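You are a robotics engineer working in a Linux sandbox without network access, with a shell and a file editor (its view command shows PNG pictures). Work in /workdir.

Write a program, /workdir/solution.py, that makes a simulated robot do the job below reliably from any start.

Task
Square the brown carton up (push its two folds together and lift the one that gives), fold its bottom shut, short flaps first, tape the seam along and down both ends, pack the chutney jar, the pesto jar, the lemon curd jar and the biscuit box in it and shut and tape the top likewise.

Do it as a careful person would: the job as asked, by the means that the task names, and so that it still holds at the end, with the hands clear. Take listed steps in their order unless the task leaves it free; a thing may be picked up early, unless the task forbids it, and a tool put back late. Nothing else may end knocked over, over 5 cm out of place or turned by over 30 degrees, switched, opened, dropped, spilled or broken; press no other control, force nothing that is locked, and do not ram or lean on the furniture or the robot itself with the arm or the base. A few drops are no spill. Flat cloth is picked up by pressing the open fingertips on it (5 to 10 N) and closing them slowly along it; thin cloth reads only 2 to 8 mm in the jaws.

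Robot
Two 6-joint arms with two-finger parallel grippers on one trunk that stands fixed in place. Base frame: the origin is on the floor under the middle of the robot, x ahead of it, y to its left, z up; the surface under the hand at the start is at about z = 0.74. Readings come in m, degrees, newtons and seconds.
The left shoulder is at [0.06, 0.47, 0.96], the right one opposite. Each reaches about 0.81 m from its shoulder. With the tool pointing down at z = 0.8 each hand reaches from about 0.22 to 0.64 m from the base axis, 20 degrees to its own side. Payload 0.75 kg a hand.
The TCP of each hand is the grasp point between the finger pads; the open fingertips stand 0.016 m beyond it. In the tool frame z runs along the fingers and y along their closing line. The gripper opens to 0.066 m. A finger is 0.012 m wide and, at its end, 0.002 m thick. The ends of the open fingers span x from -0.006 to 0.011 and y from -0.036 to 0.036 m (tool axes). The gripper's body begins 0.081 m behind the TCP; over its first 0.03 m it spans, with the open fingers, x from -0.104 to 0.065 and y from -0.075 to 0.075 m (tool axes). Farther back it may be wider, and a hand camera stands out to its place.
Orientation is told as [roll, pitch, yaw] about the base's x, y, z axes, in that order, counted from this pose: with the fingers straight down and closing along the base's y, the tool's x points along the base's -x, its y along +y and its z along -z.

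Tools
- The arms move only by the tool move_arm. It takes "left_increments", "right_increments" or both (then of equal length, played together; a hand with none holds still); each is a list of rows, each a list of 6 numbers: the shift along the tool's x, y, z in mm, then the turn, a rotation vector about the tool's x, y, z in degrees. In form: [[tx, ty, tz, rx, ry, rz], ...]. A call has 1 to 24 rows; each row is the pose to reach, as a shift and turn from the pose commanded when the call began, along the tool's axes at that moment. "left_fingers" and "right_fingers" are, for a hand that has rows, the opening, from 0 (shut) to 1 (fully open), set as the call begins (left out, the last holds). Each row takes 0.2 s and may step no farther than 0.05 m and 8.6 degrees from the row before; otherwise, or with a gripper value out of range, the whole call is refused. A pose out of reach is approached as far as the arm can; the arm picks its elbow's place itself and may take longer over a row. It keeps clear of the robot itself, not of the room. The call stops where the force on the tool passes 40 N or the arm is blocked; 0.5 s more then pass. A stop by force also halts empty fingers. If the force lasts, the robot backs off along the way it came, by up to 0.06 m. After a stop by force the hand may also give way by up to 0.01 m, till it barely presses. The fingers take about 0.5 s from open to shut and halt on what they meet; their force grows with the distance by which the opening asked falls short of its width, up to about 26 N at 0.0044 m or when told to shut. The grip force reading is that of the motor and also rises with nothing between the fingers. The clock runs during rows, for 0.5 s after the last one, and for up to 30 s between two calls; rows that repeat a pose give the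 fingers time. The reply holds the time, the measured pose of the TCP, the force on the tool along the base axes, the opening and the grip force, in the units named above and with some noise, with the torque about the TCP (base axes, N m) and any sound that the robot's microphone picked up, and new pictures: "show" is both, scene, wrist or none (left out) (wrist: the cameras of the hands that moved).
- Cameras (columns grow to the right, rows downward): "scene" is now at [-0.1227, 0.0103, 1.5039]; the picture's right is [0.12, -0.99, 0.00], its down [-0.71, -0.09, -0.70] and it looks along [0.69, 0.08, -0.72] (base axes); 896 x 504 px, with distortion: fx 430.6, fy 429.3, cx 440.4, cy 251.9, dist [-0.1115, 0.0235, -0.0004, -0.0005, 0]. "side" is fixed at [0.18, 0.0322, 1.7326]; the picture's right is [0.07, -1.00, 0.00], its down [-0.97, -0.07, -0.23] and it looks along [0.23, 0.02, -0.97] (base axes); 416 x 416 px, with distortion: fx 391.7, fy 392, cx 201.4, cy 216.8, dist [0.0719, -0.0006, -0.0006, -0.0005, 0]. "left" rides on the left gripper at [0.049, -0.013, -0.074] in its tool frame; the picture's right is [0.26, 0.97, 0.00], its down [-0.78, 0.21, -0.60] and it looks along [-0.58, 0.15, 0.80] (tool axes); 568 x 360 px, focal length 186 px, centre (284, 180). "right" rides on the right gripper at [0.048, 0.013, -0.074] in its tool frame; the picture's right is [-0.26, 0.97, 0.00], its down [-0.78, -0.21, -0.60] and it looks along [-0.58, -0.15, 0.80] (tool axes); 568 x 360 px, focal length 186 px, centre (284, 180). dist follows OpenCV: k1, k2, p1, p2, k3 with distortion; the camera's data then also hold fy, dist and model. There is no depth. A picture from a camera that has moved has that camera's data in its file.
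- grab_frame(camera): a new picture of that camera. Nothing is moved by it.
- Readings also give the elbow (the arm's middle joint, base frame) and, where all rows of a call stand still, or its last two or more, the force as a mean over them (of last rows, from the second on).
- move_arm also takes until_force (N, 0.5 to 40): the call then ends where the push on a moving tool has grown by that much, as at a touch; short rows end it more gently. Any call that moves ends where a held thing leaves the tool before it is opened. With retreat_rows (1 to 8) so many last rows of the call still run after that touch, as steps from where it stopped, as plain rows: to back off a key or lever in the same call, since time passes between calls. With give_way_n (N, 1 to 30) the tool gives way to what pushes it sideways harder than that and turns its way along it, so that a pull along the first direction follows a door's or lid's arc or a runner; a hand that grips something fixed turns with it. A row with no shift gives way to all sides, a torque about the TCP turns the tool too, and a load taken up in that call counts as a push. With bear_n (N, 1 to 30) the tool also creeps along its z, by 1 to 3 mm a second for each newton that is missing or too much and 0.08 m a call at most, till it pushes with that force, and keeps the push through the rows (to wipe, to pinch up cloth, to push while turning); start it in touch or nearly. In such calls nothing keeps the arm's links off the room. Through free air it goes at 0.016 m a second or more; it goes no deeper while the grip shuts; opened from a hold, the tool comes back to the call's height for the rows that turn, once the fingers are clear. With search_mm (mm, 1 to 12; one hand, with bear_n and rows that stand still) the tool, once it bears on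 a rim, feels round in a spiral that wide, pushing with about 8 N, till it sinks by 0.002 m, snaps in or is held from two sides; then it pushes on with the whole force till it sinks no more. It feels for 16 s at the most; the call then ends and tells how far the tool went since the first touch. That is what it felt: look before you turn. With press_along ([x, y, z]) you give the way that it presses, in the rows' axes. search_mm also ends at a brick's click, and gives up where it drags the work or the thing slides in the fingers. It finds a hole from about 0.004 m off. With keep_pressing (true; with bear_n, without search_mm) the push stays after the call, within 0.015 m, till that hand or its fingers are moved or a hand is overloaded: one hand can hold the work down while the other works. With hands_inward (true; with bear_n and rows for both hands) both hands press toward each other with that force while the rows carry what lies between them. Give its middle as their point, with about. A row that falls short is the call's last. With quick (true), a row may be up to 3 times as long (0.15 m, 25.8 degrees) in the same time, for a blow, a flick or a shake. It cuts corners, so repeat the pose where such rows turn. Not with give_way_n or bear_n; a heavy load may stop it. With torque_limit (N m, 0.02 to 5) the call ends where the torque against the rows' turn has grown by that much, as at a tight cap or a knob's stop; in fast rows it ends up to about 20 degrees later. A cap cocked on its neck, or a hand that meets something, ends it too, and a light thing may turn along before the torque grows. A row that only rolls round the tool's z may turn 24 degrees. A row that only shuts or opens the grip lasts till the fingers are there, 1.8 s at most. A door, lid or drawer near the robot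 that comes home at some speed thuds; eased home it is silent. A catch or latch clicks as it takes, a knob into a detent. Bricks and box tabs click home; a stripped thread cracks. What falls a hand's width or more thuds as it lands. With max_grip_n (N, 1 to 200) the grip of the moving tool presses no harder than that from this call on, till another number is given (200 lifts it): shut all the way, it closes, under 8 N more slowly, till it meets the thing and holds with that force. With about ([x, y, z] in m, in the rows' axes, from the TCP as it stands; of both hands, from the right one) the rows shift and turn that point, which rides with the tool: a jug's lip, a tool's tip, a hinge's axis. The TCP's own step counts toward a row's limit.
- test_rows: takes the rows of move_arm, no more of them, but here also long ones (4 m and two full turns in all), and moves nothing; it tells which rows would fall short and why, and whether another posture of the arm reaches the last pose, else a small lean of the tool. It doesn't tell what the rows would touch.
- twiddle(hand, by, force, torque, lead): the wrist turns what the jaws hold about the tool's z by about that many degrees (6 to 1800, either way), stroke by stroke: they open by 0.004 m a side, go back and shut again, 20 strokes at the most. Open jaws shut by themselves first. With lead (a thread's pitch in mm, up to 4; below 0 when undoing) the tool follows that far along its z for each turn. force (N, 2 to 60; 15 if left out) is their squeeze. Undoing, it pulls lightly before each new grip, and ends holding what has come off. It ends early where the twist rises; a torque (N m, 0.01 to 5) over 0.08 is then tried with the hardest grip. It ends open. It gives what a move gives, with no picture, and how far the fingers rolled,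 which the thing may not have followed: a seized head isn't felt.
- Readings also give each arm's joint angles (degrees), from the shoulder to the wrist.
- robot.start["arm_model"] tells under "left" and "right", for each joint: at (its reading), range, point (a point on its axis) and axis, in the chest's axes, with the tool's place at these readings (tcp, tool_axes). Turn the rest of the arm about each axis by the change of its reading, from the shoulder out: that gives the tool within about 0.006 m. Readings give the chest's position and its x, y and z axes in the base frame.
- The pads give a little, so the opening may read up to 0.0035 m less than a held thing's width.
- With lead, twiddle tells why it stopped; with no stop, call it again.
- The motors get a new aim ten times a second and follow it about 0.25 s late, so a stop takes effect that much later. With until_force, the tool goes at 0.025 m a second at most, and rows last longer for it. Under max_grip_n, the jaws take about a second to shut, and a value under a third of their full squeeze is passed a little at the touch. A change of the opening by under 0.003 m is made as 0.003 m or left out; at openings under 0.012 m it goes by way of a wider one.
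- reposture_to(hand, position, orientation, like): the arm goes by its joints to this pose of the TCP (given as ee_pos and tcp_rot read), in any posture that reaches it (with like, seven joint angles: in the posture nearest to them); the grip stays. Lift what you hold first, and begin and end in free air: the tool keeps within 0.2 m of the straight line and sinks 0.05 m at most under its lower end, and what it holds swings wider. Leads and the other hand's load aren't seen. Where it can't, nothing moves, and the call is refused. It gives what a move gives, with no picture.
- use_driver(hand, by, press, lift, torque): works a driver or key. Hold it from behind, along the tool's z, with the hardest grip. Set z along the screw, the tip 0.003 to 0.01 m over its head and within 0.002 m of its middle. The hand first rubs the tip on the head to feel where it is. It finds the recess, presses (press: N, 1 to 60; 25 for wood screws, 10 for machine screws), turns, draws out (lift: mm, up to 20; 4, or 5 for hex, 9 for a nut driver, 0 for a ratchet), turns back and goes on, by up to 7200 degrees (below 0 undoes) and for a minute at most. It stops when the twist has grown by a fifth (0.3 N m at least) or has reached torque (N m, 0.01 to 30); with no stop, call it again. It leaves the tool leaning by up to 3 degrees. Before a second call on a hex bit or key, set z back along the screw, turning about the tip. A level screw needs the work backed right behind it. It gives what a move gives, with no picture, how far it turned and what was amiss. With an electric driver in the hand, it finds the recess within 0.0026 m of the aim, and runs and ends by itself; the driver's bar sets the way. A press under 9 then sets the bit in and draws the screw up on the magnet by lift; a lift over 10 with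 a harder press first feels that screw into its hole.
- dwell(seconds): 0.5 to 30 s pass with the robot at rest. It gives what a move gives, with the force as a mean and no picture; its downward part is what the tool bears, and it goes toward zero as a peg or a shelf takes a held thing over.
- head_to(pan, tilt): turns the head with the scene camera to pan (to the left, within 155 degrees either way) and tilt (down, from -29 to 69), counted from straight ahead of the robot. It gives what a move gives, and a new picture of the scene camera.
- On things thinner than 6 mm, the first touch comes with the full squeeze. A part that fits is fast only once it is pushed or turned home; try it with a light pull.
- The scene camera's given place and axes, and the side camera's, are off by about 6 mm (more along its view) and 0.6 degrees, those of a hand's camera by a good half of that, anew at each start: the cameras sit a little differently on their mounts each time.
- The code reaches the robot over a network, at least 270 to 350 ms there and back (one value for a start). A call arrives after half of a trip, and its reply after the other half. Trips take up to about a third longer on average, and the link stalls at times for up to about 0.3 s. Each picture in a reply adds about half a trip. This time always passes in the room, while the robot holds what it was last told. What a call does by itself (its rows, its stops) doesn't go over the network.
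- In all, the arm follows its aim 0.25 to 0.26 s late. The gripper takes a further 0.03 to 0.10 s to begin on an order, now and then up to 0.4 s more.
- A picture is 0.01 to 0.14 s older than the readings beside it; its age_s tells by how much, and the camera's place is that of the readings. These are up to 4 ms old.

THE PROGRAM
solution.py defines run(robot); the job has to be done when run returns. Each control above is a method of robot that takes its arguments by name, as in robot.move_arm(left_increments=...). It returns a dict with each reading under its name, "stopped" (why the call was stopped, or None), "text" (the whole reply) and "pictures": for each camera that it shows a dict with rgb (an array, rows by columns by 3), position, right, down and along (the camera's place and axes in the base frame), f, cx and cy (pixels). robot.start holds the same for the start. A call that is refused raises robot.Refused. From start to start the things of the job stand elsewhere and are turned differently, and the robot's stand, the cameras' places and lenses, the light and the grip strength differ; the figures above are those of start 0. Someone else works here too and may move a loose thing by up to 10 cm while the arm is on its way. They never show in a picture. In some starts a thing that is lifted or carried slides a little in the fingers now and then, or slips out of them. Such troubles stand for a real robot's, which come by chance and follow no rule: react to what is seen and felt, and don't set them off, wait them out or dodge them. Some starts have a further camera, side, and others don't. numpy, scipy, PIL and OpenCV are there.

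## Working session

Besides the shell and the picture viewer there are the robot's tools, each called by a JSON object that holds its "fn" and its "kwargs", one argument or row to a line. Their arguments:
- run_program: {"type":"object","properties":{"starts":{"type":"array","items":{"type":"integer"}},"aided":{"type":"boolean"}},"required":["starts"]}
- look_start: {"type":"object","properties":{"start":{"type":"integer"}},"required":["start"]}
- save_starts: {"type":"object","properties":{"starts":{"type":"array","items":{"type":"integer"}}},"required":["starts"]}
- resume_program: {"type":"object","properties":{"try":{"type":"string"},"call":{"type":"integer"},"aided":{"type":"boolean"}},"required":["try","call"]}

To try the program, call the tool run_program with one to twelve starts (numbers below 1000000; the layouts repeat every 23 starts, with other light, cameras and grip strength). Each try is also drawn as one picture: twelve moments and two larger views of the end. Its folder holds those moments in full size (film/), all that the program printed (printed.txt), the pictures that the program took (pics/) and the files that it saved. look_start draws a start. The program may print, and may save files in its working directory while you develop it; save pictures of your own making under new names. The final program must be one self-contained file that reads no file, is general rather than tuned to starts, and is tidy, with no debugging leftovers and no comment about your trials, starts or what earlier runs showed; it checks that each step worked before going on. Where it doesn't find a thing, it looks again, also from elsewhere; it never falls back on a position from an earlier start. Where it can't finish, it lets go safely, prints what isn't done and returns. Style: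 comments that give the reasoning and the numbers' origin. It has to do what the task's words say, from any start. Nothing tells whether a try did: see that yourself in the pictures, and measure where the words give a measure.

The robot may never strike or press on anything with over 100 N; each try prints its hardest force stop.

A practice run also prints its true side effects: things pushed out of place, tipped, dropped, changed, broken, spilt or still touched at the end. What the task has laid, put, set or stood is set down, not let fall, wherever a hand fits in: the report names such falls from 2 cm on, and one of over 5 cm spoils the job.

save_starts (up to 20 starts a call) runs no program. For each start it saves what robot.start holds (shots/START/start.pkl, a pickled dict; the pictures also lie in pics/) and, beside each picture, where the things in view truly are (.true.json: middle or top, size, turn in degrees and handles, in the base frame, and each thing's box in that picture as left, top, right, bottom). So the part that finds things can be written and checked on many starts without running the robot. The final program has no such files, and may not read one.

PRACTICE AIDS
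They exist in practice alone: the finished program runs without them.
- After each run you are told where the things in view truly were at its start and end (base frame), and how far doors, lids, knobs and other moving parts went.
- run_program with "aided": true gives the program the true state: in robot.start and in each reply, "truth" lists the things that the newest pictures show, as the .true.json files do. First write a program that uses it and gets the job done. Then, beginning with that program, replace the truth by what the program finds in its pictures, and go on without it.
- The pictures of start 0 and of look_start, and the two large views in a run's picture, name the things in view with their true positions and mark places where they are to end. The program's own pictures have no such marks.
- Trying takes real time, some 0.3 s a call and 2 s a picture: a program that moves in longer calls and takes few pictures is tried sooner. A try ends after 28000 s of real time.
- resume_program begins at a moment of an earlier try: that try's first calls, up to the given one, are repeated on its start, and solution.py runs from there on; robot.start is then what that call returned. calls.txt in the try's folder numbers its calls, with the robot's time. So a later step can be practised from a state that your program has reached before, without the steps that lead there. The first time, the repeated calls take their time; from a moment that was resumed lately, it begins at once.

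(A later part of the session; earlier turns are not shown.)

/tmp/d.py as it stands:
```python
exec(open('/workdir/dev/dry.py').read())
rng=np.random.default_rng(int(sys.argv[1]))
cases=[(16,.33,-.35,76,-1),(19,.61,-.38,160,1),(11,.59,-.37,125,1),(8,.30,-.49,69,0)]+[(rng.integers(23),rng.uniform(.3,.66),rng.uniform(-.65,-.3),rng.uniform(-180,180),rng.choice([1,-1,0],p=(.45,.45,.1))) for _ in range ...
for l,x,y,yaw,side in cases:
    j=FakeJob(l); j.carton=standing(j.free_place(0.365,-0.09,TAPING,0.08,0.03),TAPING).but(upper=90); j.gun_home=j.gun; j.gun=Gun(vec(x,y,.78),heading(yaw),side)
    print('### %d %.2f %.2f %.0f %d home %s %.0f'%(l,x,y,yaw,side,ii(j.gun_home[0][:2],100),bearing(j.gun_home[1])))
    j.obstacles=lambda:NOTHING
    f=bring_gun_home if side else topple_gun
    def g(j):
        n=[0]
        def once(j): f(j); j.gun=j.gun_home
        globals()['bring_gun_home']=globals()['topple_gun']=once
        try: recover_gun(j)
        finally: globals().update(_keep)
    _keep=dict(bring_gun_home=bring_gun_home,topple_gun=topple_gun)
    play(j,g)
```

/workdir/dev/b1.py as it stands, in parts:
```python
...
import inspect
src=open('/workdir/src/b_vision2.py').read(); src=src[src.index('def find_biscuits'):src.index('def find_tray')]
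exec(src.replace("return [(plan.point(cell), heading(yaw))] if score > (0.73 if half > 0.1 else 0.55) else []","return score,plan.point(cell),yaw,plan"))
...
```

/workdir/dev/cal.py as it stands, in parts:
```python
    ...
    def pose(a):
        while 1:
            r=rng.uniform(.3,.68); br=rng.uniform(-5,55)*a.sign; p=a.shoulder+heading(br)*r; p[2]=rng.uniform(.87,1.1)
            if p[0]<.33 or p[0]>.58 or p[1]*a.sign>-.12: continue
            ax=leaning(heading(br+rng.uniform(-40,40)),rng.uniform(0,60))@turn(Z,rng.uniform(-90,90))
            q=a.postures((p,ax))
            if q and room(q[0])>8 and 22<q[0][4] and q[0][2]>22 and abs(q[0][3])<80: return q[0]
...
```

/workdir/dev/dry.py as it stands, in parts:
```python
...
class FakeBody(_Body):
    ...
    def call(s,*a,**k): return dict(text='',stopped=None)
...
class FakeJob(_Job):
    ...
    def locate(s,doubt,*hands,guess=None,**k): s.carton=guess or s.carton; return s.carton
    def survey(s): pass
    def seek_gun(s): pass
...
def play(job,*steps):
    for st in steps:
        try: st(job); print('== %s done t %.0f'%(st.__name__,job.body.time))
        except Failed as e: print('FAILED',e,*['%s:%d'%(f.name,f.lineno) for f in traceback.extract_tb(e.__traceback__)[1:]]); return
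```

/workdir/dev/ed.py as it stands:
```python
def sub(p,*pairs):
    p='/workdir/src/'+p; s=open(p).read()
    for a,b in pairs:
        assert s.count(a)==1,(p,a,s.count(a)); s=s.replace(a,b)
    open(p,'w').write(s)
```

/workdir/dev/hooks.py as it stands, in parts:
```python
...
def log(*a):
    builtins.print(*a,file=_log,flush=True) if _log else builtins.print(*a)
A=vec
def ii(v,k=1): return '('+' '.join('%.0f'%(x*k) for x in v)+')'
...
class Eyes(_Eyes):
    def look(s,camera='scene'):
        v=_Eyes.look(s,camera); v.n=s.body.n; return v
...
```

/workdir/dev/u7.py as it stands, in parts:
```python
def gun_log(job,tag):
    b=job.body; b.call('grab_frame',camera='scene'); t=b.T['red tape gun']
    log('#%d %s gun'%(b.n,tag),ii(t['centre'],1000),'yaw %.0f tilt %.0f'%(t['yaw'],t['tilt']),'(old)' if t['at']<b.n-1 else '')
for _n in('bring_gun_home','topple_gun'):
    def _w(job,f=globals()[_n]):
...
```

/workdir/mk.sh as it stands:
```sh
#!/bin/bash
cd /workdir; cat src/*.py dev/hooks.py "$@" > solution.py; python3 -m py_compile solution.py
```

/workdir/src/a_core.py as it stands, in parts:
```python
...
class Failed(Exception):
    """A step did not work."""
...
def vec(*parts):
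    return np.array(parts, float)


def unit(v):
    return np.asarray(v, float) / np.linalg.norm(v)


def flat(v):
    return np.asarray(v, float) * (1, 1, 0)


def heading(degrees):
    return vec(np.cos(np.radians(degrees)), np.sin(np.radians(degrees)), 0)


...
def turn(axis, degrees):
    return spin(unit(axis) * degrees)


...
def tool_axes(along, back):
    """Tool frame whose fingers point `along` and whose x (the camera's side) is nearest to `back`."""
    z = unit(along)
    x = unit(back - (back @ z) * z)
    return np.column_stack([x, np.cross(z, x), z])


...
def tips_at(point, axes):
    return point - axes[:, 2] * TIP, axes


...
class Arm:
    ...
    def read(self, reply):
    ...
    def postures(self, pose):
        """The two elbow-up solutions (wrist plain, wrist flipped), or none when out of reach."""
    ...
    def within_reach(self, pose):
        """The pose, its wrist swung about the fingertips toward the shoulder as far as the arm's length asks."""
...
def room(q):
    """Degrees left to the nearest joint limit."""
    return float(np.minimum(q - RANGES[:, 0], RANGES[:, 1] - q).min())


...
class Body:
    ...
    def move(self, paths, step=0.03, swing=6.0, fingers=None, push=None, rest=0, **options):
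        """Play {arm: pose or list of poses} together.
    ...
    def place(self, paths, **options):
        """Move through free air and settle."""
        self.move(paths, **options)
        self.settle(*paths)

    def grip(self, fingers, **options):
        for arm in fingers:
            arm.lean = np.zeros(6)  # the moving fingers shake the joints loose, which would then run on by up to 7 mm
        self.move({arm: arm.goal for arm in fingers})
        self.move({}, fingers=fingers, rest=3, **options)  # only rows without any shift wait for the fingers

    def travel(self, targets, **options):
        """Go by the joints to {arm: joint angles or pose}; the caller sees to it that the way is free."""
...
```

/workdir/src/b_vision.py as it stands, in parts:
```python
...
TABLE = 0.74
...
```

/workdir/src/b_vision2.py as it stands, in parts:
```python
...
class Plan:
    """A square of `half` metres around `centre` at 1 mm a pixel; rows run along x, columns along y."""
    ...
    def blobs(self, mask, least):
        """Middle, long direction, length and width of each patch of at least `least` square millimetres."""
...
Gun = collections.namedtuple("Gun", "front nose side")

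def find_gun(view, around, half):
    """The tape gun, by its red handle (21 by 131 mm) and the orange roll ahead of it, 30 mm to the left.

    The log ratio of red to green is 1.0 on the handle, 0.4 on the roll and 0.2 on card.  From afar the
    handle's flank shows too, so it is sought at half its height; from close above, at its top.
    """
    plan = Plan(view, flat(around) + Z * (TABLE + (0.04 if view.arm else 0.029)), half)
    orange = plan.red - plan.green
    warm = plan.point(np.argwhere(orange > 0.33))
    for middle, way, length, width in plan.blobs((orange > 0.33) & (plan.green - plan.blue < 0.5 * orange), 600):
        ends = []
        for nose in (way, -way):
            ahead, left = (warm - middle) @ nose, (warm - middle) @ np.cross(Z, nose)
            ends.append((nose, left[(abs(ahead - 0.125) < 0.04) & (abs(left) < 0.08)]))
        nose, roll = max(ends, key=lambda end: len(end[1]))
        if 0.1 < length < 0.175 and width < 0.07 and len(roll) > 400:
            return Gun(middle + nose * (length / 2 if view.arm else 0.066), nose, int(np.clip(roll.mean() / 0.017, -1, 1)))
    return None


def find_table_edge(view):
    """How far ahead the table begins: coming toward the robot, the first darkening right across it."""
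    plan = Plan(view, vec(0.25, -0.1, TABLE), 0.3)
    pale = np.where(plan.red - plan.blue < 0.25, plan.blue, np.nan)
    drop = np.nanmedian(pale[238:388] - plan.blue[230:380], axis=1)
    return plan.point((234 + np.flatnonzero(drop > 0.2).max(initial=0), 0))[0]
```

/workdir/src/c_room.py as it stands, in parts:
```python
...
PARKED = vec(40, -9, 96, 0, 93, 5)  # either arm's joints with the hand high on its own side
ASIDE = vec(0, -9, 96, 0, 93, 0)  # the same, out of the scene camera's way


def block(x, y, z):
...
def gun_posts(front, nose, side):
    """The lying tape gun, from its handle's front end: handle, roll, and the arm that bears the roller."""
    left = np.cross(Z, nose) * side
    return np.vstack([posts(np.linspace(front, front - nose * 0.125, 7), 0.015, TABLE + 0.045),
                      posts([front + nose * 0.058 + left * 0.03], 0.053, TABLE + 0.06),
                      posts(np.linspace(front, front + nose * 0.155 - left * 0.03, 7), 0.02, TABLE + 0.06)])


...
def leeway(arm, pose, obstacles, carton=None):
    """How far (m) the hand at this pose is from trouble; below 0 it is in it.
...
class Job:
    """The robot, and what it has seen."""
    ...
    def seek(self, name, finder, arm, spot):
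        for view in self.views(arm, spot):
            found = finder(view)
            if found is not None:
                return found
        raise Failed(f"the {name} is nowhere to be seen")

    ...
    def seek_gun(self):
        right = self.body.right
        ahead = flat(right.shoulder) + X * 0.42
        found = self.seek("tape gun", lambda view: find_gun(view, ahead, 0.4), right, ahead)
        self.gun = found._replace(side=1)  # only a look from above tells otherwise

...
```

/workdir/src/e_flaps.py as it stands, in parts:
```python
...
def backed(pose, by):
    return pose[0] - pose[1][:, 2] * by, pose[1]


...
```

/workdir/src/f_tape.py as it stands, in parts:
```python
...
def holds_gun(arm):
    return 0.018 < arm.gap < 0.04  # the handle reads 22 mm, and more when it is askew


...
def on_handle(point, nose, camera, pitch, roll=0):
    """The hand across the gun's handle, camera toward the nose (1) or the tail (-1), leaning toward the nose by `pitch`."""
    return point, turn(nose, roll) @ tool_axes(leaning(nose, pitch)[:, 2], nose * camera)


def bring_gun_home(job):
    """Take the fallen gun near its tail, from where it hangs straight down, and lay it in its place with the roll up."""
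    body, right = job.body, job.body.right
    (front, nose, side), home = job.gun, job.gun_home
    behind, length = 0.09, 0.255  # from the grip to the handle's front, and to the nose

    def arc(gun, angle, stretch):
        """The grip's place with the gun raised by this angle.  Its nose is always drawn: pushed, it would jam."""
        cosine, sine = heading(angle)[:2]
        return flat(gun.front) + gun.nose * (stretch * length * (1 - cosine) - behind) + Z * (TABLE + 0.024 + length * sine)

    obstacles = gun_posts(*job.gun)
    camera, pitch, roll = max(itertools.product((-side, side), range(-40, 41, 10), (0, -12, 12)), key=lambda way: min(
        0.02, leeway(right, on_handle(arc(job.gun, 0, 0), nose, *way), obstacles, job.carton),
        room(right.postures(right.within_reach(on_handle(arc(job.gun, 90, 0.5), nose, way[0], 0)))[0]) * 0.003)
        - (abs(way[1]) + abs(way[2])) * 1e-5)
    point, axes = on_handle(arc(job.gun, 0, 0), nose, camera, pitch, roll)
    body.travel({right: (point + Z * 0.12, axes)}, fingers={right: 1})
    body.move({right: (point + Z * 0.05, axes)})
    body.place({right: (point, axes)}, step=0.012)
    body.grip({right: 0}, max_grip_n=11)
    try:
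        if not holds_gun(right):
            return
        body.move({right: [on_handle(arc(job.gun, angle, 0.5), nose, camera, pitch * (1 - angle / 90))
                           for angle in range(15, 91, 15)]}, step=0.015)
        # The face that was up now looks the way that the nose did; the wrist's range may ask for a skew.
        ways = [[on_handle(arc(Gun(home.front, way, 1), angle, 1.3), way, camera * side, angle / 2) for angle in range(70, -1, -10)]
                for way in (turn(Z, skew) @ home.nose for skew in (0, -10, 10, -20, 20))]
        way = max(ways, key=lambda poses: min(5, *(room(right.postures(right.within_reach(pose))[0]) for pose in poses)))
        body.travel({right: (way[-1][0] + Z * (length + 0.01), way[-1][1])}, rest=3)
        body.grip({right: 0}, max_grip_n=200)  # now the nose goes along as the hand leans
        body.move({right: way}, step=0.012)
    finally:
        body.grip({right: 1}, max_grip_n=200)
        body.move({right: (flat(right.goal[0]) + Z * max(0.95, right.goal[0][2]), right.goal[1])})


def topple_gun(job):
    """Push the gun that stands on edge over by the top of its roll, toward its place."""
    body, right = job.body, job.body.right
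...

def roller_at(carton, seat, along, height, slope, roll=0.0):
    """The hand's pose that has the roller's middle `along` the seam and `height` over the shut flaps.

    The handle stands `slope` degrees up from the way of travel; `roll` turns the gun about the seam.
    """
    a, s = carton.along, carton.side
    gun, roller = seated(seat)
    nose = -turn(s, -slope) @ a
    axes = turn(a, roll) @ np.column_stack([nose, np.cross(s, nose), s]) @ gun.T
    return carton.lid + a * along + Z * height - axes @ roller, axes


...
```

View /workdir/v/m.png

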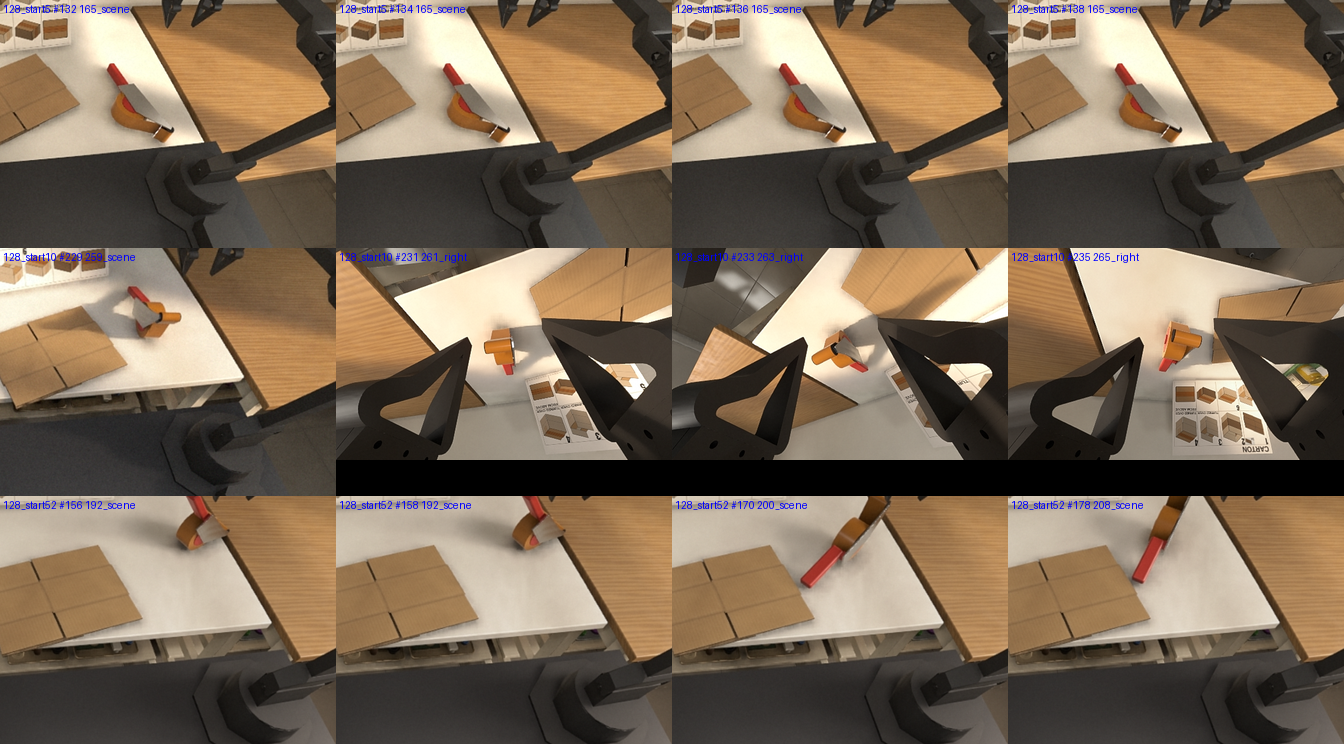

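```bash
cd /workdir && grep -n "def backed" -A4 src/*.py; python3 - <<'E'
exec(open('/workdir/dev/ed.py').read())
s=open('src/f_tape.py').read()
i=s.index('def bring_gun_home'); j=s.index('def roller_at(')
s=s[:i]+'''def bring_gun_home(job):
    """Take the fallen gun near its tail, from where it hangs straight down, and lay it in its place with the roll up."""
    body, right = job.body, job.body.right
    (front, nose, side), home = job.gun, job.gun_home
    behind, length = 0.09, 0.28  # from the grip to the handle's front, and to 2 cm beyond the nose

    def arc(front, nose, angle, stretch):
        """The grip's place with the gun raised by this angle.  Its nose is always drawn: pushed, it would jam."""
        cosine, sine = heading(angle)[:2]
        return flat(front) + nose * (stretch * length * (1 - cosine) - behind) + Z * (TABLE + 0.024 + length * sine)

    def rising(angle, camera, pitch, roll):
        return on_handle(arc(front, nose, angle, 0.5), nose, camera, pitch * (1 - angle / 90), roll * (1 - angle / 90))

    def wrist_room(*poses):
        return min(room(right.postures(right.within_reach(pose))[0]) for pose in poses) * 0.003

    obstacles, face = gun_posts(*job.gun), side or 1
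    grasp = max(itertools.product((-face, face), range(-40, 41, 10), (0, -12, 12)), key=lambda grasp: min(
        0.02, leeway(right, rising(0, *grasp), obstacles, job.carton), wrist_room(rising(90, *grasp)))
        - (abs(grasp[1]) + abs(grasp[2])) * 1e-5)
    point, axes = rising(0, *grasp)
    body.travel({right: (point + Z * 0.12, axes)}, fingers={right: 1})
    body.move({right: (point + Z * 0.05, axes)})
    body.place({right: (point, axes)}, step=0.012)
    body.grip({right: 0}, max_grip_n=11)
    try:
        if not holds_gun(right):
            return
        body.move({right: [rising(angle, *grasp) for angle in range(15, 91, 15)]}, step=0.015)
        # The face that was up now looks the way that the nose did.  The gun is drawn down well within reach and
        # then slid into place; the wrist's range may ask for a skew.
        ways = [[on_handle(arc(home.front - way * max(0, home.front[0] - 0.46) * (angle > 0), way, angle, 1.1), way,
                           grasp[0] * face, angle / 2) for angle in range(80, -1, -10)]
                for way in (turn(Z, skew) @ home.nose for skew in (0, -10, 10, -20, 20))]
        way = max(ways, key=lambda poses: min(0.015, wrist_room(*poses)))
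        body.travel({right: (way[-2][0] + Z * (length - 0.04), way[-1][1])}, rest=3)
        body.grip({right: 0}, max_grip_n=200)  # now the nose goes along as the hand leans
        job.peekgun()
        for w in way:
            body.move({right: w}, step=0.012)
            job.peekgun()
        if not side:  # on edge, it topples from 26 degrees on
            body.move({right: (way[-1][0] + Z * 0.025, turn(home.nose, 50) @ way[-1][1])})
    finally:
        body.grip({right: 1}, max_grip_n=200)
        body.move({right: [backed(right.goal, 0.05), (flat(right.goal[0]) + Z * max(0.97, right.goal[0][2]), right.goal[1])]})


def view_gun(job):
    """See from above how the gun lies.  All of it shows only where it lies across the hand camera's picture."""
    body, right = job.body, job.body.right
    body.travel({right: ASIDE}, fingers={right: 1})
    spot = job.seek("tape gun", lambda view: find_red(view, GUN_SIDE, 0.4), right, GUN_SIDE)
    for swing in (90, 30, -30, -90):
        back = turn(Z, swing) @ unit(flat(right.shoulder - spot))
        body.travel({right: tips_at(flat(spot) + back * 0.02 + Z * 0.98, tool_axes(-Z, back))})
        found = find_gun(job.eyes.look("right"), spot, 0.3)
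        if found and abs(found.nose @ back) < 0.65:
            return found
    raise Failed("the fallen tape gun does not look as it should")


def recover_gun(job):
    """After the gun has slipped out of the hand: put it back where it was."""
    for _ in range(4):
        job.gun, home = view_gun(job), job.gun_home
        if job.gun.side == 1 and np.linalg.norm(job.gun.front - home.front) < 0.035 and job.gun.nose @ home.nose > 0.9:
            job.gun_home = None
            return job.body.travel({job.body.right: PARKED})
        bring_gun_home(job)
    raise Failed("the fallen tape gun is not back in its place")


'''+s[j:]
open('src/f_tape.py','w').write(s)
sub('c_room.py',
('''        right = self.body.right
        ahead = flat(right.shoulder) + X * 0.42
        found = self.seek("tape gun", lambda view: find_gun(view, ahead, 0.4), right, ahead)
''','''        found = self.seek("tape gun", lambda view: find_gun(view, GUN_SIDE, 0.4), self.body.right, GUN_SIDE)
'''),
('''ASIDE = vec(0, -9, 96, 0, 93, 0)  # the same, out of the scene camera's way
''','''ASIDE = vec(0, -9, 96, 0, 93, 0)  # the same, out of the scene camera's way
GUN_SIDE = vec(0.48, -0.47, 0)  # the table before the right shoulder
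'''))
s=open('src/b_vision2.py').read()
i=s.index('def find_gun'); j=s.index('def find_table_edge')
s=s[:i]+'''def reds(view, around, half):
    """The red patches on the table, and all points that are red or orange.

    The log ratio of red to green is 1.0 on the gun's handle and hub, 0.4 on its roll and 0.2 on card.  From afar
    the handle's flank shows too, so the plan is drawn at half its height; from close above, at its top.
    """
    plan = Plan(view, flat(around) + Z * (TABLE + (0.04 if view.arm else 0.029)), half)
    warmth = plan.red - plan.green
    return list(plan.blobs((warmth > 0.33) & (plan.green - plan.blue < 0.5 * warmth), 400)), plan.point(np.argwhere(warmth > 0.33))


def find_red(view, around, half):
    """The largest red patch: some part of the gun's handle or hub shows however it lies."""
    return max(reds(view, around, half)[0], key=lambda patch: patch[2] * patch[3], default=[None])[0]


def find_gun(view, around, half):
    """The tape gun, by its handle (21 by 131 mm, but its front may be hidden) and the roll ahead of it, 30 mm to the left."""
    patches, warm = reds(view, around, half)
    for middle, way, length, width in patches:
        ends = []
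        for nose in (way, -way):
            ahead, left = (warm - middle) @ nose, (warm - middle) @ np.cross(Z, nose)
            ends.append((nose, left[(abs(ahead - 0.125) < 0.04) & (abs(left) < 0.08)]))
        nose, roll = max(ends, key=lambda end: len(end[1]))
        if 0.095 < length < 0.175 and width < 0.07 and len(roll) > 400:
            front = middle + nose * (max(length / 2, 0.128 - length / 2) if view.arm else 0.066)
            return Gun(front, nose, int(np.clip(roll.mean() / 0.017, -1, 1)))
    return None


'''+s[j:]
open('src/b_vision2.py','w').write(s)
s=open('dev/u7.py').read()
s=s.replace("for _n in('bring_gun_home','topple_gun')","for _n in('bring_gun_home',)")
s+='''
def _pg(job):
    b=job.body; R=b.right; b.call('grab_frame',camera='scene'); t=b.T['red tape gun']; c=A(*t['centre']); h=A(*t['handles'][0]); d=unit(c-h); w=job.gun_home.nose
    log('    tcp',ii(R.pose[0],1000),'lag',ii(R.lag,1000),'F',ii(R.force),'g%.1f'%(R.gap*1000),'pitch %.0f'%np.degrees(np.arctan2(R.pose[1][:,2]@w,-R.pose[1][2,2])),'gun %.0f'%np.degrees(np.arctan2(d@w,-d[2])),'len %.0f'%(1000*(c-R.pose[0])@d),'(old)' if t['at']<b.n-1 else '')
Job.peekgun=_pg
'''
open('dev/u7.py','w').write(s)
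s=open('dev/dry.py').read()
if 'peekgun' not in s: s=s.replace("    def survey(s): pass","    def peekgun(s): pass\n    def survey(s): pass"); open('dev/dry.py','w').write(s)
s=open('/tmp/d.py').read()
s=s[:s.index("    f=bring_gun_home")]+"    play(j,bring_gun_home)\n"
open('/tmp/d.py','w').write(s)
E
MO=1.075 python3 /tmp/d.py 0 36 | cut -c1-180 | grep -B1 -v -E '^(###|== b)'; cat > dev/u8.py <<'E'
_run=run
def once(job): recover_gun(job); gun_log(job,'recovered')
def run(robot): _run(robot,resume=('128_start52','rec0',1,[once]))
E
./mk.sh dev/x.py dev/u7.py dev/u8.py; grep "== rec0" runs/128_start52/log.txt
```

```text
src/e_flaps.py:31:def backed(pose, by):
src/e_flaps.py-32-    return pose[0] - pose[1][:, 2] * by, pose[1]
src/e_flaps.py-33-
src/e_flaps.py-34-
src/e_flaps.py-35-def check_unmoved(job, doubt):
### 19 0.61 -0.38 160 1 home (52 -50) 2
bring_gun_home:111 r    3   66   38    8   62 -159 (698 -409 749) room 4 q5 62 step 1 rad 0.59 sp 590 m1.07 
bring_gun_home:116 r   12   36   40    0  105 -148 (563 -363 1028) room 6 q5 64 step 3 rad 0.51 sp 596 m1.07 
--
### 12 0.59 -0.65 129 1 home (48 -53) -23
bring_gun_home:111 r  -25   66   37    7   63 -155 (654 -719 749) room 4 q5 63 step 1 rad 0.59 sp 592 m1.07 
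bring_gun_home:116 r  -16   39   34    0  107 -144 (562 -610 1028) room 5 q5 64 step 3 rad 0.52 sp 596 m1.07 
--
### 22 0.65 -0.64 131 0 home (50 -48) 6
bring_gun_home:110 r  -15   62   44  -32   44   52 (714 -721 802) room 8 q5 44 step 3 rad 0.58 sp 584 m1.08 
bring_gun_home:111 r  -15   68   42  -34   41   55 (714 -721 752) room 2 q5 41 step 1 rad 0.58 sp 583 m1.09 
bring_gun_home:116 r  -14   39   35    0   93   35 (616 -607 1028) room 4 q5 43 step 4 rad 0.52 sp 595 m1.09 
--
### 21 0.64 -0.60 170 -1 home (49 -45) 25
bring_gun_home:109 r  -12   58   35    2   56   -3 (741 -615 870) room 12 q5 56 step 3 rad 0.33 sp 593 m1.08 
bring_gun_home:110 r  -12   63   38    2   49   -3 (741 -615 800) room 7 q5 49 step 3 rad 0.59 sp 591 m1.09 
bring_gun_home:111 r  -12   68   38    2   44   -3 (741 -615 750) room 2 q5 44 step 1 rad 0.59 sp 589 m1.09 
bring_gun_home:116 r  -13   39   34    0  100   -3 (595 -589 1028) room 4 q5 46 step 3 rad 0.52 sp 595 m1.09 
--
### 10 0.59 -0.43 165 1 home (59 -60) -14
bring_gun_home:111 r   -1   62   46   11   60 -170 (685 -451 749) room 5 q5 60 step 1 rad 0.58 sp 579 m1.05 
bring_gun_home:116 r    6   28   53    0   99 -159 (546 -418 1028) room 6 q5 62 step 4 rad 0.49 sp 595 m1.05 
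== rec0 call 92 t 207
```

{"fn": "resume_program", "kwargs": {
  "try": "128_start52",
  "call": 92,
  "aided": true
}}

```text
start 52: the program ran to its end; ended at 305 s after 48 calls; force stops 0; side effects: none; picture: runs/129_start52/film.png
truly, at the start (base frame, m): brown carton middle [0.491, -0.074, 0.742], turned -82.0 degrees; chutney jar middle [0.434, 0.15, 0.778], turned -102.0 degrees; brown carton inside top [0.447, -0.081, 0.818], turned -82.0 degrees; pesto jar middle [0.514, 0.145, 0.778], turned -93.0 degrees; lemon curd jar middle [0.594, 0.14, 0.778], turned -84.0 degrees; biscuit box middle [0.673, 0.135, 0.774], turned -94.0 degrees; brown carton left bottom flap middle [0.404, -0.062, 0.748], turned to 0.0 degrees (shut 90.0, open 0.0); brown carton front bottom flap middle [0.403, -0.087, 0.742], turned to 0.0 degrees (shut 90.0, open 0.0); brown carton left wall middle [0.488, -0.05, 0.748], turned to 2.0 degrees (shut 90.0, open 0.0); brown carton back bottom flap middle [0.425, -0.236, 0.751], turned to 0.0 degrees (shut 90.0, open 0.0); brown carton back wall middle [0.513, -0.223, 0.751], turned to 178.0 degrees (shut 90.0, open 0.0); pantry tray middle [0.562, 0.142, 0.746], turned -94.0 degrees; brown carton left top flap middle [0.572, -0.037, 0.748], turned to 0.0 degrees (shut 90.0, open 0.0); brown carton front top flap middle [0.579, -0.061, 0.742], turned to 0.0 degrees (shut 90.0, open 0.0); brown carton back top flap middle [0.601, -0.21, 0.751], turned to 0.0 degrees (shut 90.0, open 0.0); yellow napkin middle [0.521, 0.499, 0.742], its own corners [[0.7, 0.323, 0.74], [0.7, 0.677, 0.74], [0.34, 0.673, 0.74], [0.34, 0.324, 0.74]], 100% lying open
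truly, at the end (base frame, m): brown carton middle [0.411, -0.1, 0.742], turned -79.0 degrees; chutney jar middle [0.434, 0.15, 0.778], turned -102.0 degrees; pesto jar middle [0.514, 0.145, 0.778], turned -93.0 degrees; lemon curd jar middle [0.594, 0.14, 0.778], turned -84.0 degrees; biscuit box middle [0.673, 0.135, 0.774], turned -94.0 degrees; brown carton back bottom flap middle [0.353, -0.265, 0.751], turned to 0.0 degrees (shut 90.0, open 0.0); brown carton back wall middle [0.44, -0.248, 0.751], turned to 178.0 degrees (shut 90.0, open 0.0); brown carton front bottom flap middle [0.324, -0.118, 0.742], turned to -0.0 degrees (shut 90.0, open 0.0); yellow napkin middle [0.521, 0.499, 0.742], its own corners [[0.7, 0.323, 0.74], [0.7, 0.677, 0.74], [0.34, 0.673, 0.74], [0.34, 0.324, 0.74]], 100% lying open; brown carton left bottom flap middle [0.323, -0.092, 0.748], turned to 0.4 degrees (shut 90.0, open 0.0); brown carton left wall middle [0.406, -0.076, 0.748], turned to 2.0 degrees (shut 90.0, open 0.0); brown carton back top flap middle [0.527, -0.23, 0.751], turned to 0.0 degrees (shut 90.0, open 0.0); brown carton front top flap middle [0.498, -0.083, 0.742], turned to 0.0 degrees (shut 90.0, open 0.0); brown carton left top flap middle [0.489, -0.059, 0.748], turned to 0.0 degrees (shut 90.0, open 0.0)
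truly, parts that move: brown carton left bottom flap turns from 90 (shut) to 0 (open) degrees: 0 at the start, 0 to 0.5 on the way, 0.4 at the end; brown carton front bottom flap turns from 90 (shut) to 0 (open) degrees: 0 at the start, 0 to 0 on the way, -0 at the end; brown carton left wall turns from 90 (shut) to 0 (open) degrees: 2 at the start, 2 to 2 on the way, 2 at the end; brown carton back bottom flap turns from 90 (shut) to 0 (open) degrees: 0 at the start, 0 to 0 on the way, 0 at the end; brown carton back wall turns from 90 (shut) to 0 (open) degrees: 178 at the start, 178 to 178 on the way, 178 at the end; brown carton left top flap turns from 90 (shut) to 0 (open) degrees: 0 at the start, 0 to 0 on the way, 0 at the end; brown carton front top flap turns from 90 (shut) to 0 (open) degrees: 0 at the start, 0 to 0 on the way, 0 at the end; brown carton back top flap turns from 90 (shut) to 0 (open) degrees: 0 at the start, 0 to 0 on the way, 0 at the end
ALL DONE
```

```bash
cd /workdir; W=220 N=2000 ./L 129_start52 'gun|drop|STOP|\*\*|->|thud|tcp'
```

```text
---- 129_start52
  -> bring_gun_home (555 -517 780) 18 -1
    tcp (382 -567 1048) lag (2 -0 4) F (2 -2 -4) g21.6 pitch -1 gun -2 len 126 
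    tcp (619 -492 1031) lag (2 1 9) F (-10 1 -6) g21.6 pitch 39 gun 31 len 132 
    tcp (570 -507 1015) lag (2 -0 12) F (11 -2 -4) g21.6 pitch 33 gun 25 len 132 
    tcp (524 -522 1005) lag (2 0 1) F (8 -0 -0) g21.6 pitch 30 gun 21 len 131 
    tcp (484 -534 986) lag (0 -1 -8) F (4 0 6) g21.9 pitch 26 gun 32 len 132 
    tcp (447 -549 945) lag (0 2 -1) F (6 -2 2) g21.9 pitch 20 gun 48 len 131 
    tcp (419 -557 903) lag (-1 1 1) F (1 -1 2) g21.9 pitch 15 gun 61 len 130 
    tcp (396 -563 860) lag (0 0 0) F (-1 -0 2) g21.9 pitch 10 gun 71 len 128 
    tcp (382 -567 813) lag (1 0 0) F (1 -1 2) g21.9 pitch 5 gun 83 len 126 
    tcp (470 -545 771) lag (-1 5 -7) F (-11 0 12) g21.6 pitch 1 gun 96 len 123 
#132 after gun (578 -487 769) yaw 19 tilt 0 
#138 recovered gun (578 -487 769) yaw 19 tilt 0 (old)
** 138 ALL DONE
21:09
```

```bash
cd /workdir && python3 - <<'E'
exec(open('/workdir/dev/ed.py').read())
sub('f_tape.py',
('''        job.peekgun()
        for w in way:
            body.move({right: w}, step=0.012)
            job.peekgun()
''','''        body.move({right: way}, step=0.012)
'''),
('''        ways = [[on_handle(arc(home.front - way * max(0, home.front[0] - 0.46) * (angle > 0), way, angle, 1.1), way,
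                           grasp[0] * face, angle / 2) for angle in range(80, -1, -10)]
''','''        ways = [[on_handle(arc(home.front - way * max(0, home.front[0] - 0.46) * (angle > 2), way, angle, 1.1), way,
                           grasp[0] * face, min(angle * 0.8, 40)) for angle in range(82, 0, -10)]
'''))
E
./mk.sh dev/x.py dev/u7.py;  MO=1.1 python3 /tmp/d.py 0 36 | cut -c1-180 | grep -B1 -E 'FAIL'
```

```text
(no output)
```

{"fn": "run_program", "kwargs": {
  "starts": [5,10,16,62],
  "aided": true
}}

```text
start 5: the program ran to its end; ended at 419 s after 200 calls; force stops 0; side effects: none; picture: runs/130_start5/film.png
truly, at the start (base frame, m): brown carton middle [0.365, -0.046, 0.742], turned -101.0 degrees; chutney jar middle [0.648, 0.282, 0.778], turned 98.0 degrees; brown carton inside top [0.322, -0.037, 0.818], turned -101.0 degrees; pesto jar middle [0.571, 0.26, 0.778], turned 107.0 degrees; lemon curd jar middle [0.494, 0.237, 0.778], turned 116.0 degrees; biscuit box middle [0.418, 0.215, 0.774], turned 106.0 degrees; brown carton left bottom flap middle [0.287, -0.004, 0.748], turned to 0.0 degrees (shut 90.0, open 0.0); brown carton front bottom flap middle [0.278, -0.028, 0.742], turned to 0.0 degrees (shut 90.0, open 0.0); brown carton left wall middle [0.37, -0.021, 0.748], turned to 2.0 degrees (shut 90.0, open 0.0); brown carton back bottom flap middle [0.249, -0.175, 0.751], turned to 0.0 degrees (shut 90.0, open 0.0); brown carton back wall middle [0.336, -0.193, 0.751], turned to 178.0 degrees (shut 90.0, open 0.0); brown carton left top flap middle [0.454, -0.038, 0.748], turned to 0.0 degrees (shut 90.0, open 0.0); brown carton front top flap middle [0.452, -0.063, 0.742], turned to 0.0 degrees (shut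 90.0, open 0.0); pantry tray middle [0.525, 0.246, 0.746], turned 106.0 degrees; brown carton back top flap middle [0.423, -0.21, 0.751], turned to 0.0 degrees (shut 90.0, open 0.0)
truly, at the end (base frame, m): chutney jar middle [0.648, 0.282, 0.778], turned 98.0 degrees; brown carton inside top [0.373, -0.031, 0.818], turned -70.0 degrees; pesto jar middle [0.571, 0.26, 0.778], turned 107.0 degrees; lemon curd jar middle [0.494, 0.237, 0.778], turned 116.0 degrees; biscuit box middle [0.418, 0.215, 0.774], turned 106.0 degrees; brown carton back bottom flap middle [0.382, -0.187, 0.751], turned to -0.4 degrees (shut 90.0, open 0.0); brown carton back wall middle [0.465, -0.157, 0.751], turned to 178.0 degrees (shut 90.0, open 0.0); brown carton front bottom flap middle [0.331, -0.046, 0.742], turned to 0.3 degrees (shut 90.0, open 0.0); pantry tray middle [0.525, 0.246, 0.746], turned 106.0 degrees; brown carton left bottom flap middle [0.326, -0.021, 0.748], turned to 0.0 degrees (shut 90.0, open 0.0); brown carton left wall middle [0.406, 0.008, 0.748], turned to 2.0 degrees (shut 90.0, open 0.0); brown carton back top flap middle [0.549, -0.127, 0.751], turned to -0.4 degrees (shut 90.0, open 0.0); brown carton left top flap middle [0.486, 0.036, 0.748], turned to -0.1 degrees (shut 90.0, open 0.0)
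truly, parts that move: brown carton left bottom flap turns from 90 (shut) to 0 (open) degrees: 0 at the start, 0 to 0 on the way, 0 at the end; brown carton front bottom flap turns from 90 (shut) to 0 (open) degrees: 0 at the start, 0 to 0.3 on the way, 0.3 at the end; brown carton left wall turns from 90 (shut) to 0 (open) degrees: 2 at the start, 2 to 2 on the way, 2 at the end; brown carton back bottom flap turns from 90 (shut) to 0 (open) degrees: 0 at the start, -0.4 to 0 on the way, -0.4 at the end; brown carton back wall turns from 90 (shut) to 0 (open) degrees: 178 at the start, 178 to 178 on the way, 178 at the end; brown carton left top flap turns from 90 (shut) to 0 (open) degrees: 0 at the start, -0.1 to 0 on the way, -0.1 at the end; brown carton front top flap turns from 90 (shut) to 0 (open) degrees: 0 at the start, 0 to 0.4 on the way, 0.4 at the end; brown carton back top flap turns from 90 (shut) to 0 (open) degrees: 0 at the start, -0.4 to 0 on the way, -0.4 at the end
the fallen tape gun does not look as it should
While drops: the fallen tape gun does not look as it should.
NOT DONE drops

start 10: the program ran to its end; ended at 1050 s after 473 calls; force stops 1, the hardest at 40 N; side effects: none; picture: runs/130_start10/film.png
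truly, at the start (base frame, m): brown carton middle [0.502, -0.125, 0.742], turned -86.0 degrees; chutney jar middle [0.419, 0.081, 0.778], turned -93.0 degrees; brown carton inside top [0.458, -0.129, 0.818], turned -86.0 degrees; pesto jar middle [0.498, 0.088, 0.778], turned -84.0 degrees; lemon curd jar middle [0.578, 0.096, 0.778], turned -75.0 degrees; biscuit box middle [0.658, 0.103, 0.774], turned -85.0 degrees; brown carton back bottom flap middle [0.425, -0.281, 0.751], turned to 0.0 degrees (shut 90.0, open 0.0); brown carton front bottom flap middle [0.414, -0.132, 0.742], turned to 0.0 degrees (shut 90.0, open 0.0); brown carton left bottom flap middle [0.416, -0.107, 0.748], turned to 0.0 degrees (shut 90.0, open 0.0); brown carton back wall middle [0.513, -0.275, 0.751], turned to 178.0 degrees (shut 90.0, open 0.0); brown carton left wall middle [0.5, -0.1, 0.748], turned to 2.0 degrees (shut 90.0, open 0.0); brown carton back top flap middle [0.602, -0.268, 0.751], turned to 0.0 degrees (shut 90.0, open 0.0); brown carton left top flap middle [0.585, -0.094, 0.748], turned to 0.0 degrees (shut 90.0, open 0.0); brown carton front top flap middle [0.591, -0.119, 0.742], turned to 0.0 degrees (shut 90.0, open 0.0); yellow napkin middle [0.521, 0.449, 0.742], its own corners [[0.7, 0.273, 0.74], [0.701, 0.626, 0.74], [0.34, 0.623, 0.74], [0.34, 0.274, 0.74]], 100% lying open; pantry tray middle [0.546, 0.093, 0.746], turned -85.0 degrees
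truly, at the end (base frame, m): brown carton middle [0.404, -0.106, 0.742], turned -68.0 degrees; chutney jar middle [0.419, 0.081, 0.778], turned -93.0 degrees; brown carton inside top [0.363, -0.122, 0.819], turned -68.0 degrees; pesto jar middle [0.498, 0.088, 0.778], turned -84.0 degrees; lemon curd jar middle [0.578, 0.096, 0.778], turned -75.0 degrees; biscuit box middle [0.658, 0.103, 0.774], turned -85.0 degrees; brown carton back bottom flap middle [0.378, -0.278, 0.751], turned to 0.3 degrees (shut 90.0, open 0.0); brown carton front bottom flap middle [0.322, -0.139, 0.742], turned to 0.1 degrees (shut 90.0, open 0.0); brown carton left bottom flap middle [0.316, -0.114, 0.748], turned to 0.3 degrees (shut 90.0, open 0.0); brown carton back wall middle [0.461, -0.244, 0.751], turned to 178.0 degrees (shut 90.0, open 0.0); brown carton left wall middle [0.395, -0.082, 0.748], turned to 2.0 degrees (shut 90.0, open 0.0); brown carton back top flap middle [0.543, -0.211, 0.751], turned to 0.5 degrees (shut 90.0, open 0.0); brown carton left top flap middle [0.474, -0.05, 0.749], turned to -0.6 degrees (shut 90.0, open 0.0); brown carton front top flap middle [0.487, -0.072, 0.742], turned to 0.8 degrees (shut 90.0, open 0.0); yellow napkin middle [0.521, 0.449, 0.742], its own corners [[0.7, 0.273, 0.74], [0.701, 0.626, 0.74], [0.34, 0.623, 0.74], [0.34, 0.274, 0.74]], 100% lying open
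truly, parts that move: brown carton back bottom flap turns from 90 (shut) to 0 (open) degrees: 0 at the start, 0 to 0.4 on the way, 0.3 at the end; brown carton front bottom flap turns from 90 (shut) to 0 (open) degrees: 0 at the start, 0 to 0.3 on the way, 0.1 at the end; brown carton left bottom flap turns from 90 (shut) to 0 (open) degrees: 0 at the start, 0 to 0.4 on the way, 0.3 at the end; brown carton back wall turns from 90 (shut) to 0 (open) degrees: 178 at the start, 178 to 178 on the way, 178 at the end; brown carton left wall turns from 90 (shut) to 0 (open) degrees: 2 at the start, 2 to 2 on the way, 2 at the end; brown carton back top flap turns from 90 (shut) to 0 (open) degrees: 0 at the start, 0 to 0.5 on the way, 0.5 at the end; brown carton left top flap turns from 90 (shut) to 0 (open) degrees: 0 at the start, -0.7 to 0 on the way, -0.6 at the end; brown carton front top flap turns from 90 (shut) to 0 (open) degrees: 0 at the start, 0 to 1 on the way, 0.8 at the end
stopped in row 4 (right hand): the force on the tool passed its limit at 40 N
ALL DONE

start 16: the program ran to its end; ended at 745 s after 326 calls; force stops 0; side effects: none; picture: runs/130_start16/film.png
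truly, at the start (base frame, m): chutney jar middle [0.663, 0.129, 0.778], turned 78.0 degrees; brown carton inside top [0.489, -0.097, 0.818], turned -125.0 degrees; pesto jar middle [0.583, 0.135, 0.778], turned 87.0 degrees; lemon curd jar middle [0.503, 0.141, 0.778], turned 96.0 degrees; biscuit box middle [0.423, 0.148, 0.774], turned 86.0 degrees; brown carton back bottom flap middle [0.367, -0.194, 0.751], turned to 0.0 degrees (shut 90.0, open 0.0); brown carton back wall middle [0.44, -0.245, 0.751], turned to 178.0 degrees (shut 90.0, open 0.0); brown carton front bottom flap middle [0.453, -0.071, 0.742], turned to 0.0 degrees (shut 90.0, open 0.0); brown carton left bottom flap middle [0.471, -0.053, 0.748], turned to 0.0 degrees (shut 90.0, open 0.0); brown carton back top flap middle [0.513, -0.296, 0.751], turned to 0.0 degrees (shut 90.0, open 0.0); brown carton left wall middle [0.54, -0.102, 0.748], turned to 2.0 degrees (shut 90.0, open 0.0); brown carton front top flap middle [0.599, -0.173, 0.742], turned to 0.0 degrees (shut 90.0, open 0.0); brown carton left top flap middle [0.61, -0.15, 0.748], turned to 0.0 degrees (shut 90.0, open 0.0); pantry tray middle [0.535, 0.139, 0.746], turned 86.0 degrees; red tape gun middle [0.487, -0.469, 0.769], turned 12.0 degrees
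truly, at the end (base frame, m): brown carton middle [0.413, 0.265, 0.085], turned -117.0 degrees; chutney jar middle [0.663, 0.129, 0.778], turned 78.0 degrees; pesto jar middle [0.583, 0.135, 0.778], turned 87.0 degrees; lemon curd jar middle [0.503, 0.141, 0.778], turned 96.0 degrees; biscuit box middle [0.423, 0.148, 0.774], turned 86.0 degrees; pantry tray middle [0.535, 0.139, 0.746], turned 86.0 degrees
truly, parts that move: brown carton back bottom flap turns from 90 (shut) to 0 (open) degrees: 0 at the start, 0 to 0.5 on the way, 0.5 at the end; brown carton back wall turns from 90 (shut) to 0 (open) degrees: 178 at the start, 178 to 178 on the way, 178 at the end; brown carton front bottom flap turns from 90 (shut) to 0 (open) degrees: 0 at the start, -0.1 to 0 on the way, 0 at the end; brown carton left bottom flap turns from 90 (shut) to 0 (open) degrees: 0 at the start, 0 to 0.3 on the way, 0.3 at the end; brown carton back top flap turns from 90 (shut) to 0 (open) degrees: 0 at the start, 0 to 0.3 on the way, 0.3 at the end; brown carton left wall turns from 90 (shut) to 0 (open) degrees: 2 at the start, 2 to 2 on the way, 2 at the end; brown carton front top flap turns from 90 (shut) to 0 (open) degrees: 0 at the start, 0 to 0.7 on the way, 0.6 at the end; brown carton left top flap turns from 90 (shut) to 0 (open) degrees: 0 at the start, -0.9 to 0 on the way, -0.3 at the end
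the fallen tape gun does not look as it should
While drops: the fallen tape gun does not look as it should.
NOT DONE drops

start 62: the program ran to its end; ended at 699 s after 321 calls; force stops 0; side effects: none; picture: runs/130_start62/film.png
truly, at the start (base frame, m): chutney jar middle [0.663, 0.129, 0.778], turned 78.0 degrees; brown carton inside top [0.489, -0.097, 0.818], turned -125.0 degrees; pesto jar middle [0.583, 0.135, 0.778], turned 87.0 degrees; lemon curd jar middle [0.503, 0.141, 0.778], turned 96.0 degrees; biscuit box middle [0.423, 0.148, 0.774], turned 86.0 degrees; brown carton back bottom flap middle [0.367, -0.194, 0.751], turned to 0.0 degrees (shut 90.0, open 0.0); brown carton back wall middle [0.44, -0.245, 0.751], turned to 178.0 degrees (shut 90.0, open 0.0); brown carton front bottom flap middle [0.453, -0.071, 0.742], turned to 0.0 degrees (shut 90.0, open 0.0); brown carton left bottom flap middle [0.471, -0.053, 0.748], turned to 0.0 degrees (shut 90.0, open 0.0); pantry tray middle [0.535, 0.139, 0.746], turned 86.0 degrees; brown carton left wall middle [0.54, -0.102, 0.748], turned to 2.0 degrees (shut 90.0, open 0.0); brown carton back top flap middle [0.513, -0.296, 0.751], turned to 0.0 degrees (shut 90.0, open 0.0); brown carton front top flap middle [0.599, -0.173, 0.742], turned to 0.0 degrees (shut 90.0, open 0.0); brown carton left top flap middle [0.61, -0.15, 0.748], turned to 0.0 degrees (shut 90.0, open 0.0); red tape gun middle [0.487, -0.469, 0.769], turned 12.0 degrees; yellow napkin middle [0.521, 0.499, 0.742], its own corners [[0.7, 0.323, 0.74], [0.701, 0.676, 0.74], [0.34, 0.673, 0.74], [0.34, 0.324, 0.74]], 100% lying open
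truly, at the end (base frame, m): brown carton middle [0.381, -0.038, 0.742], turned -115.0 degrees; chutney jar middle [0.663, 0.129, 0.778], turned 78.0 degrees; brown carton inside top [0.341, -0.019, 0.819], turned -115.0 degrees; pesto jar middle [0.583, 0.135, 0.778], turned 87.0 degrees; lemon curd jar middle [0.503, 0.141, 0.778], turned 96.0 degrees; biscuit box middle [0.423, 0.148, 0.774], turned 86.0 degrees; brown carton back wall middle [0.318, -0.173, 0.751], turned to 178.0 degrees (shut 90.0, open 0.0); brown carton back top flap middle [0.398, -0.211, 0.751], turned to -0.3 degrees (shut 90.0, open 0.0); brown carton back bottom flap middle [0.237, -0.136, 0.75], turned to 0.6 degrees (shut 90.0, open 0.0); brown carton left bottom flap middle [0.315, 0.021, 0.748], turned to 0.3 degrees (shut 90.0, open 0.0); brown carton front top flap middle [0.462, -0.075, 0.742], turned to 0.2 degrees (shut 90.0, open 0.0); brown carton left wall middle [0.392, -0.015, 0.748], turned to 2.0 degrees (shut 90.0, open 0.0); pantry tray middle [0.535, 0.139, 0.746], turned 86.0 degrees; brown carton left top flap middle [0.469, -0.051, 0.749], turned to -0.4 degrees (shut 90.0, open 0.0); brown carton front bottom flap middle [0.301, 0.0, 0.742], turned to -0.2 degrees (shut 90.0, open 0.0)
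truly, parts that move: brown carton back bottom flap turns from 90 (shut) to 0 (open) degrees: 0 at the start, 0 to 0.6 on the way, 0.6 at the end; brown carton back wall turns from 90 (shut) to 0 (open) degrees: 178 at the start, 178 to 178 on the way, 178 at the end; brown carton front bottom flap turns from 90 (shut) to 0 (open) degrees: 0 at the start, -0.2 to 0 on the way, -0.2 at the end; brown carton left bottom flap turns from 90 (shut) to 0 (open) degrees: 0 at the start, 0 to 0.5 on the way, 0.3 at the end; brown carton left wall turns from 90 (shut) to 0 (open) degrees: 2 at the start, 2 to 2 on the way, 2 at the end; brown carton back top flap turns from 90 (shut) to 0 (open) degrees: 0 at the start, -0.3 to 0.2 on the way, -0.3 at the end; brown carton front top flap turns from 90 (shut) to 0 (open) degrees: 0 at the start, 0 to 0.4 on the way, 0.2 at the end; brown carton left top flap turns from 90 (shut) to 0 (open) degrees: 0 at the start, -0.4 to 0 on the way, -0.4 at the end
the fallen tape gun does not look as it should
While drops: the fallen tape gun does not look as it should.
NOT DONE drops
```

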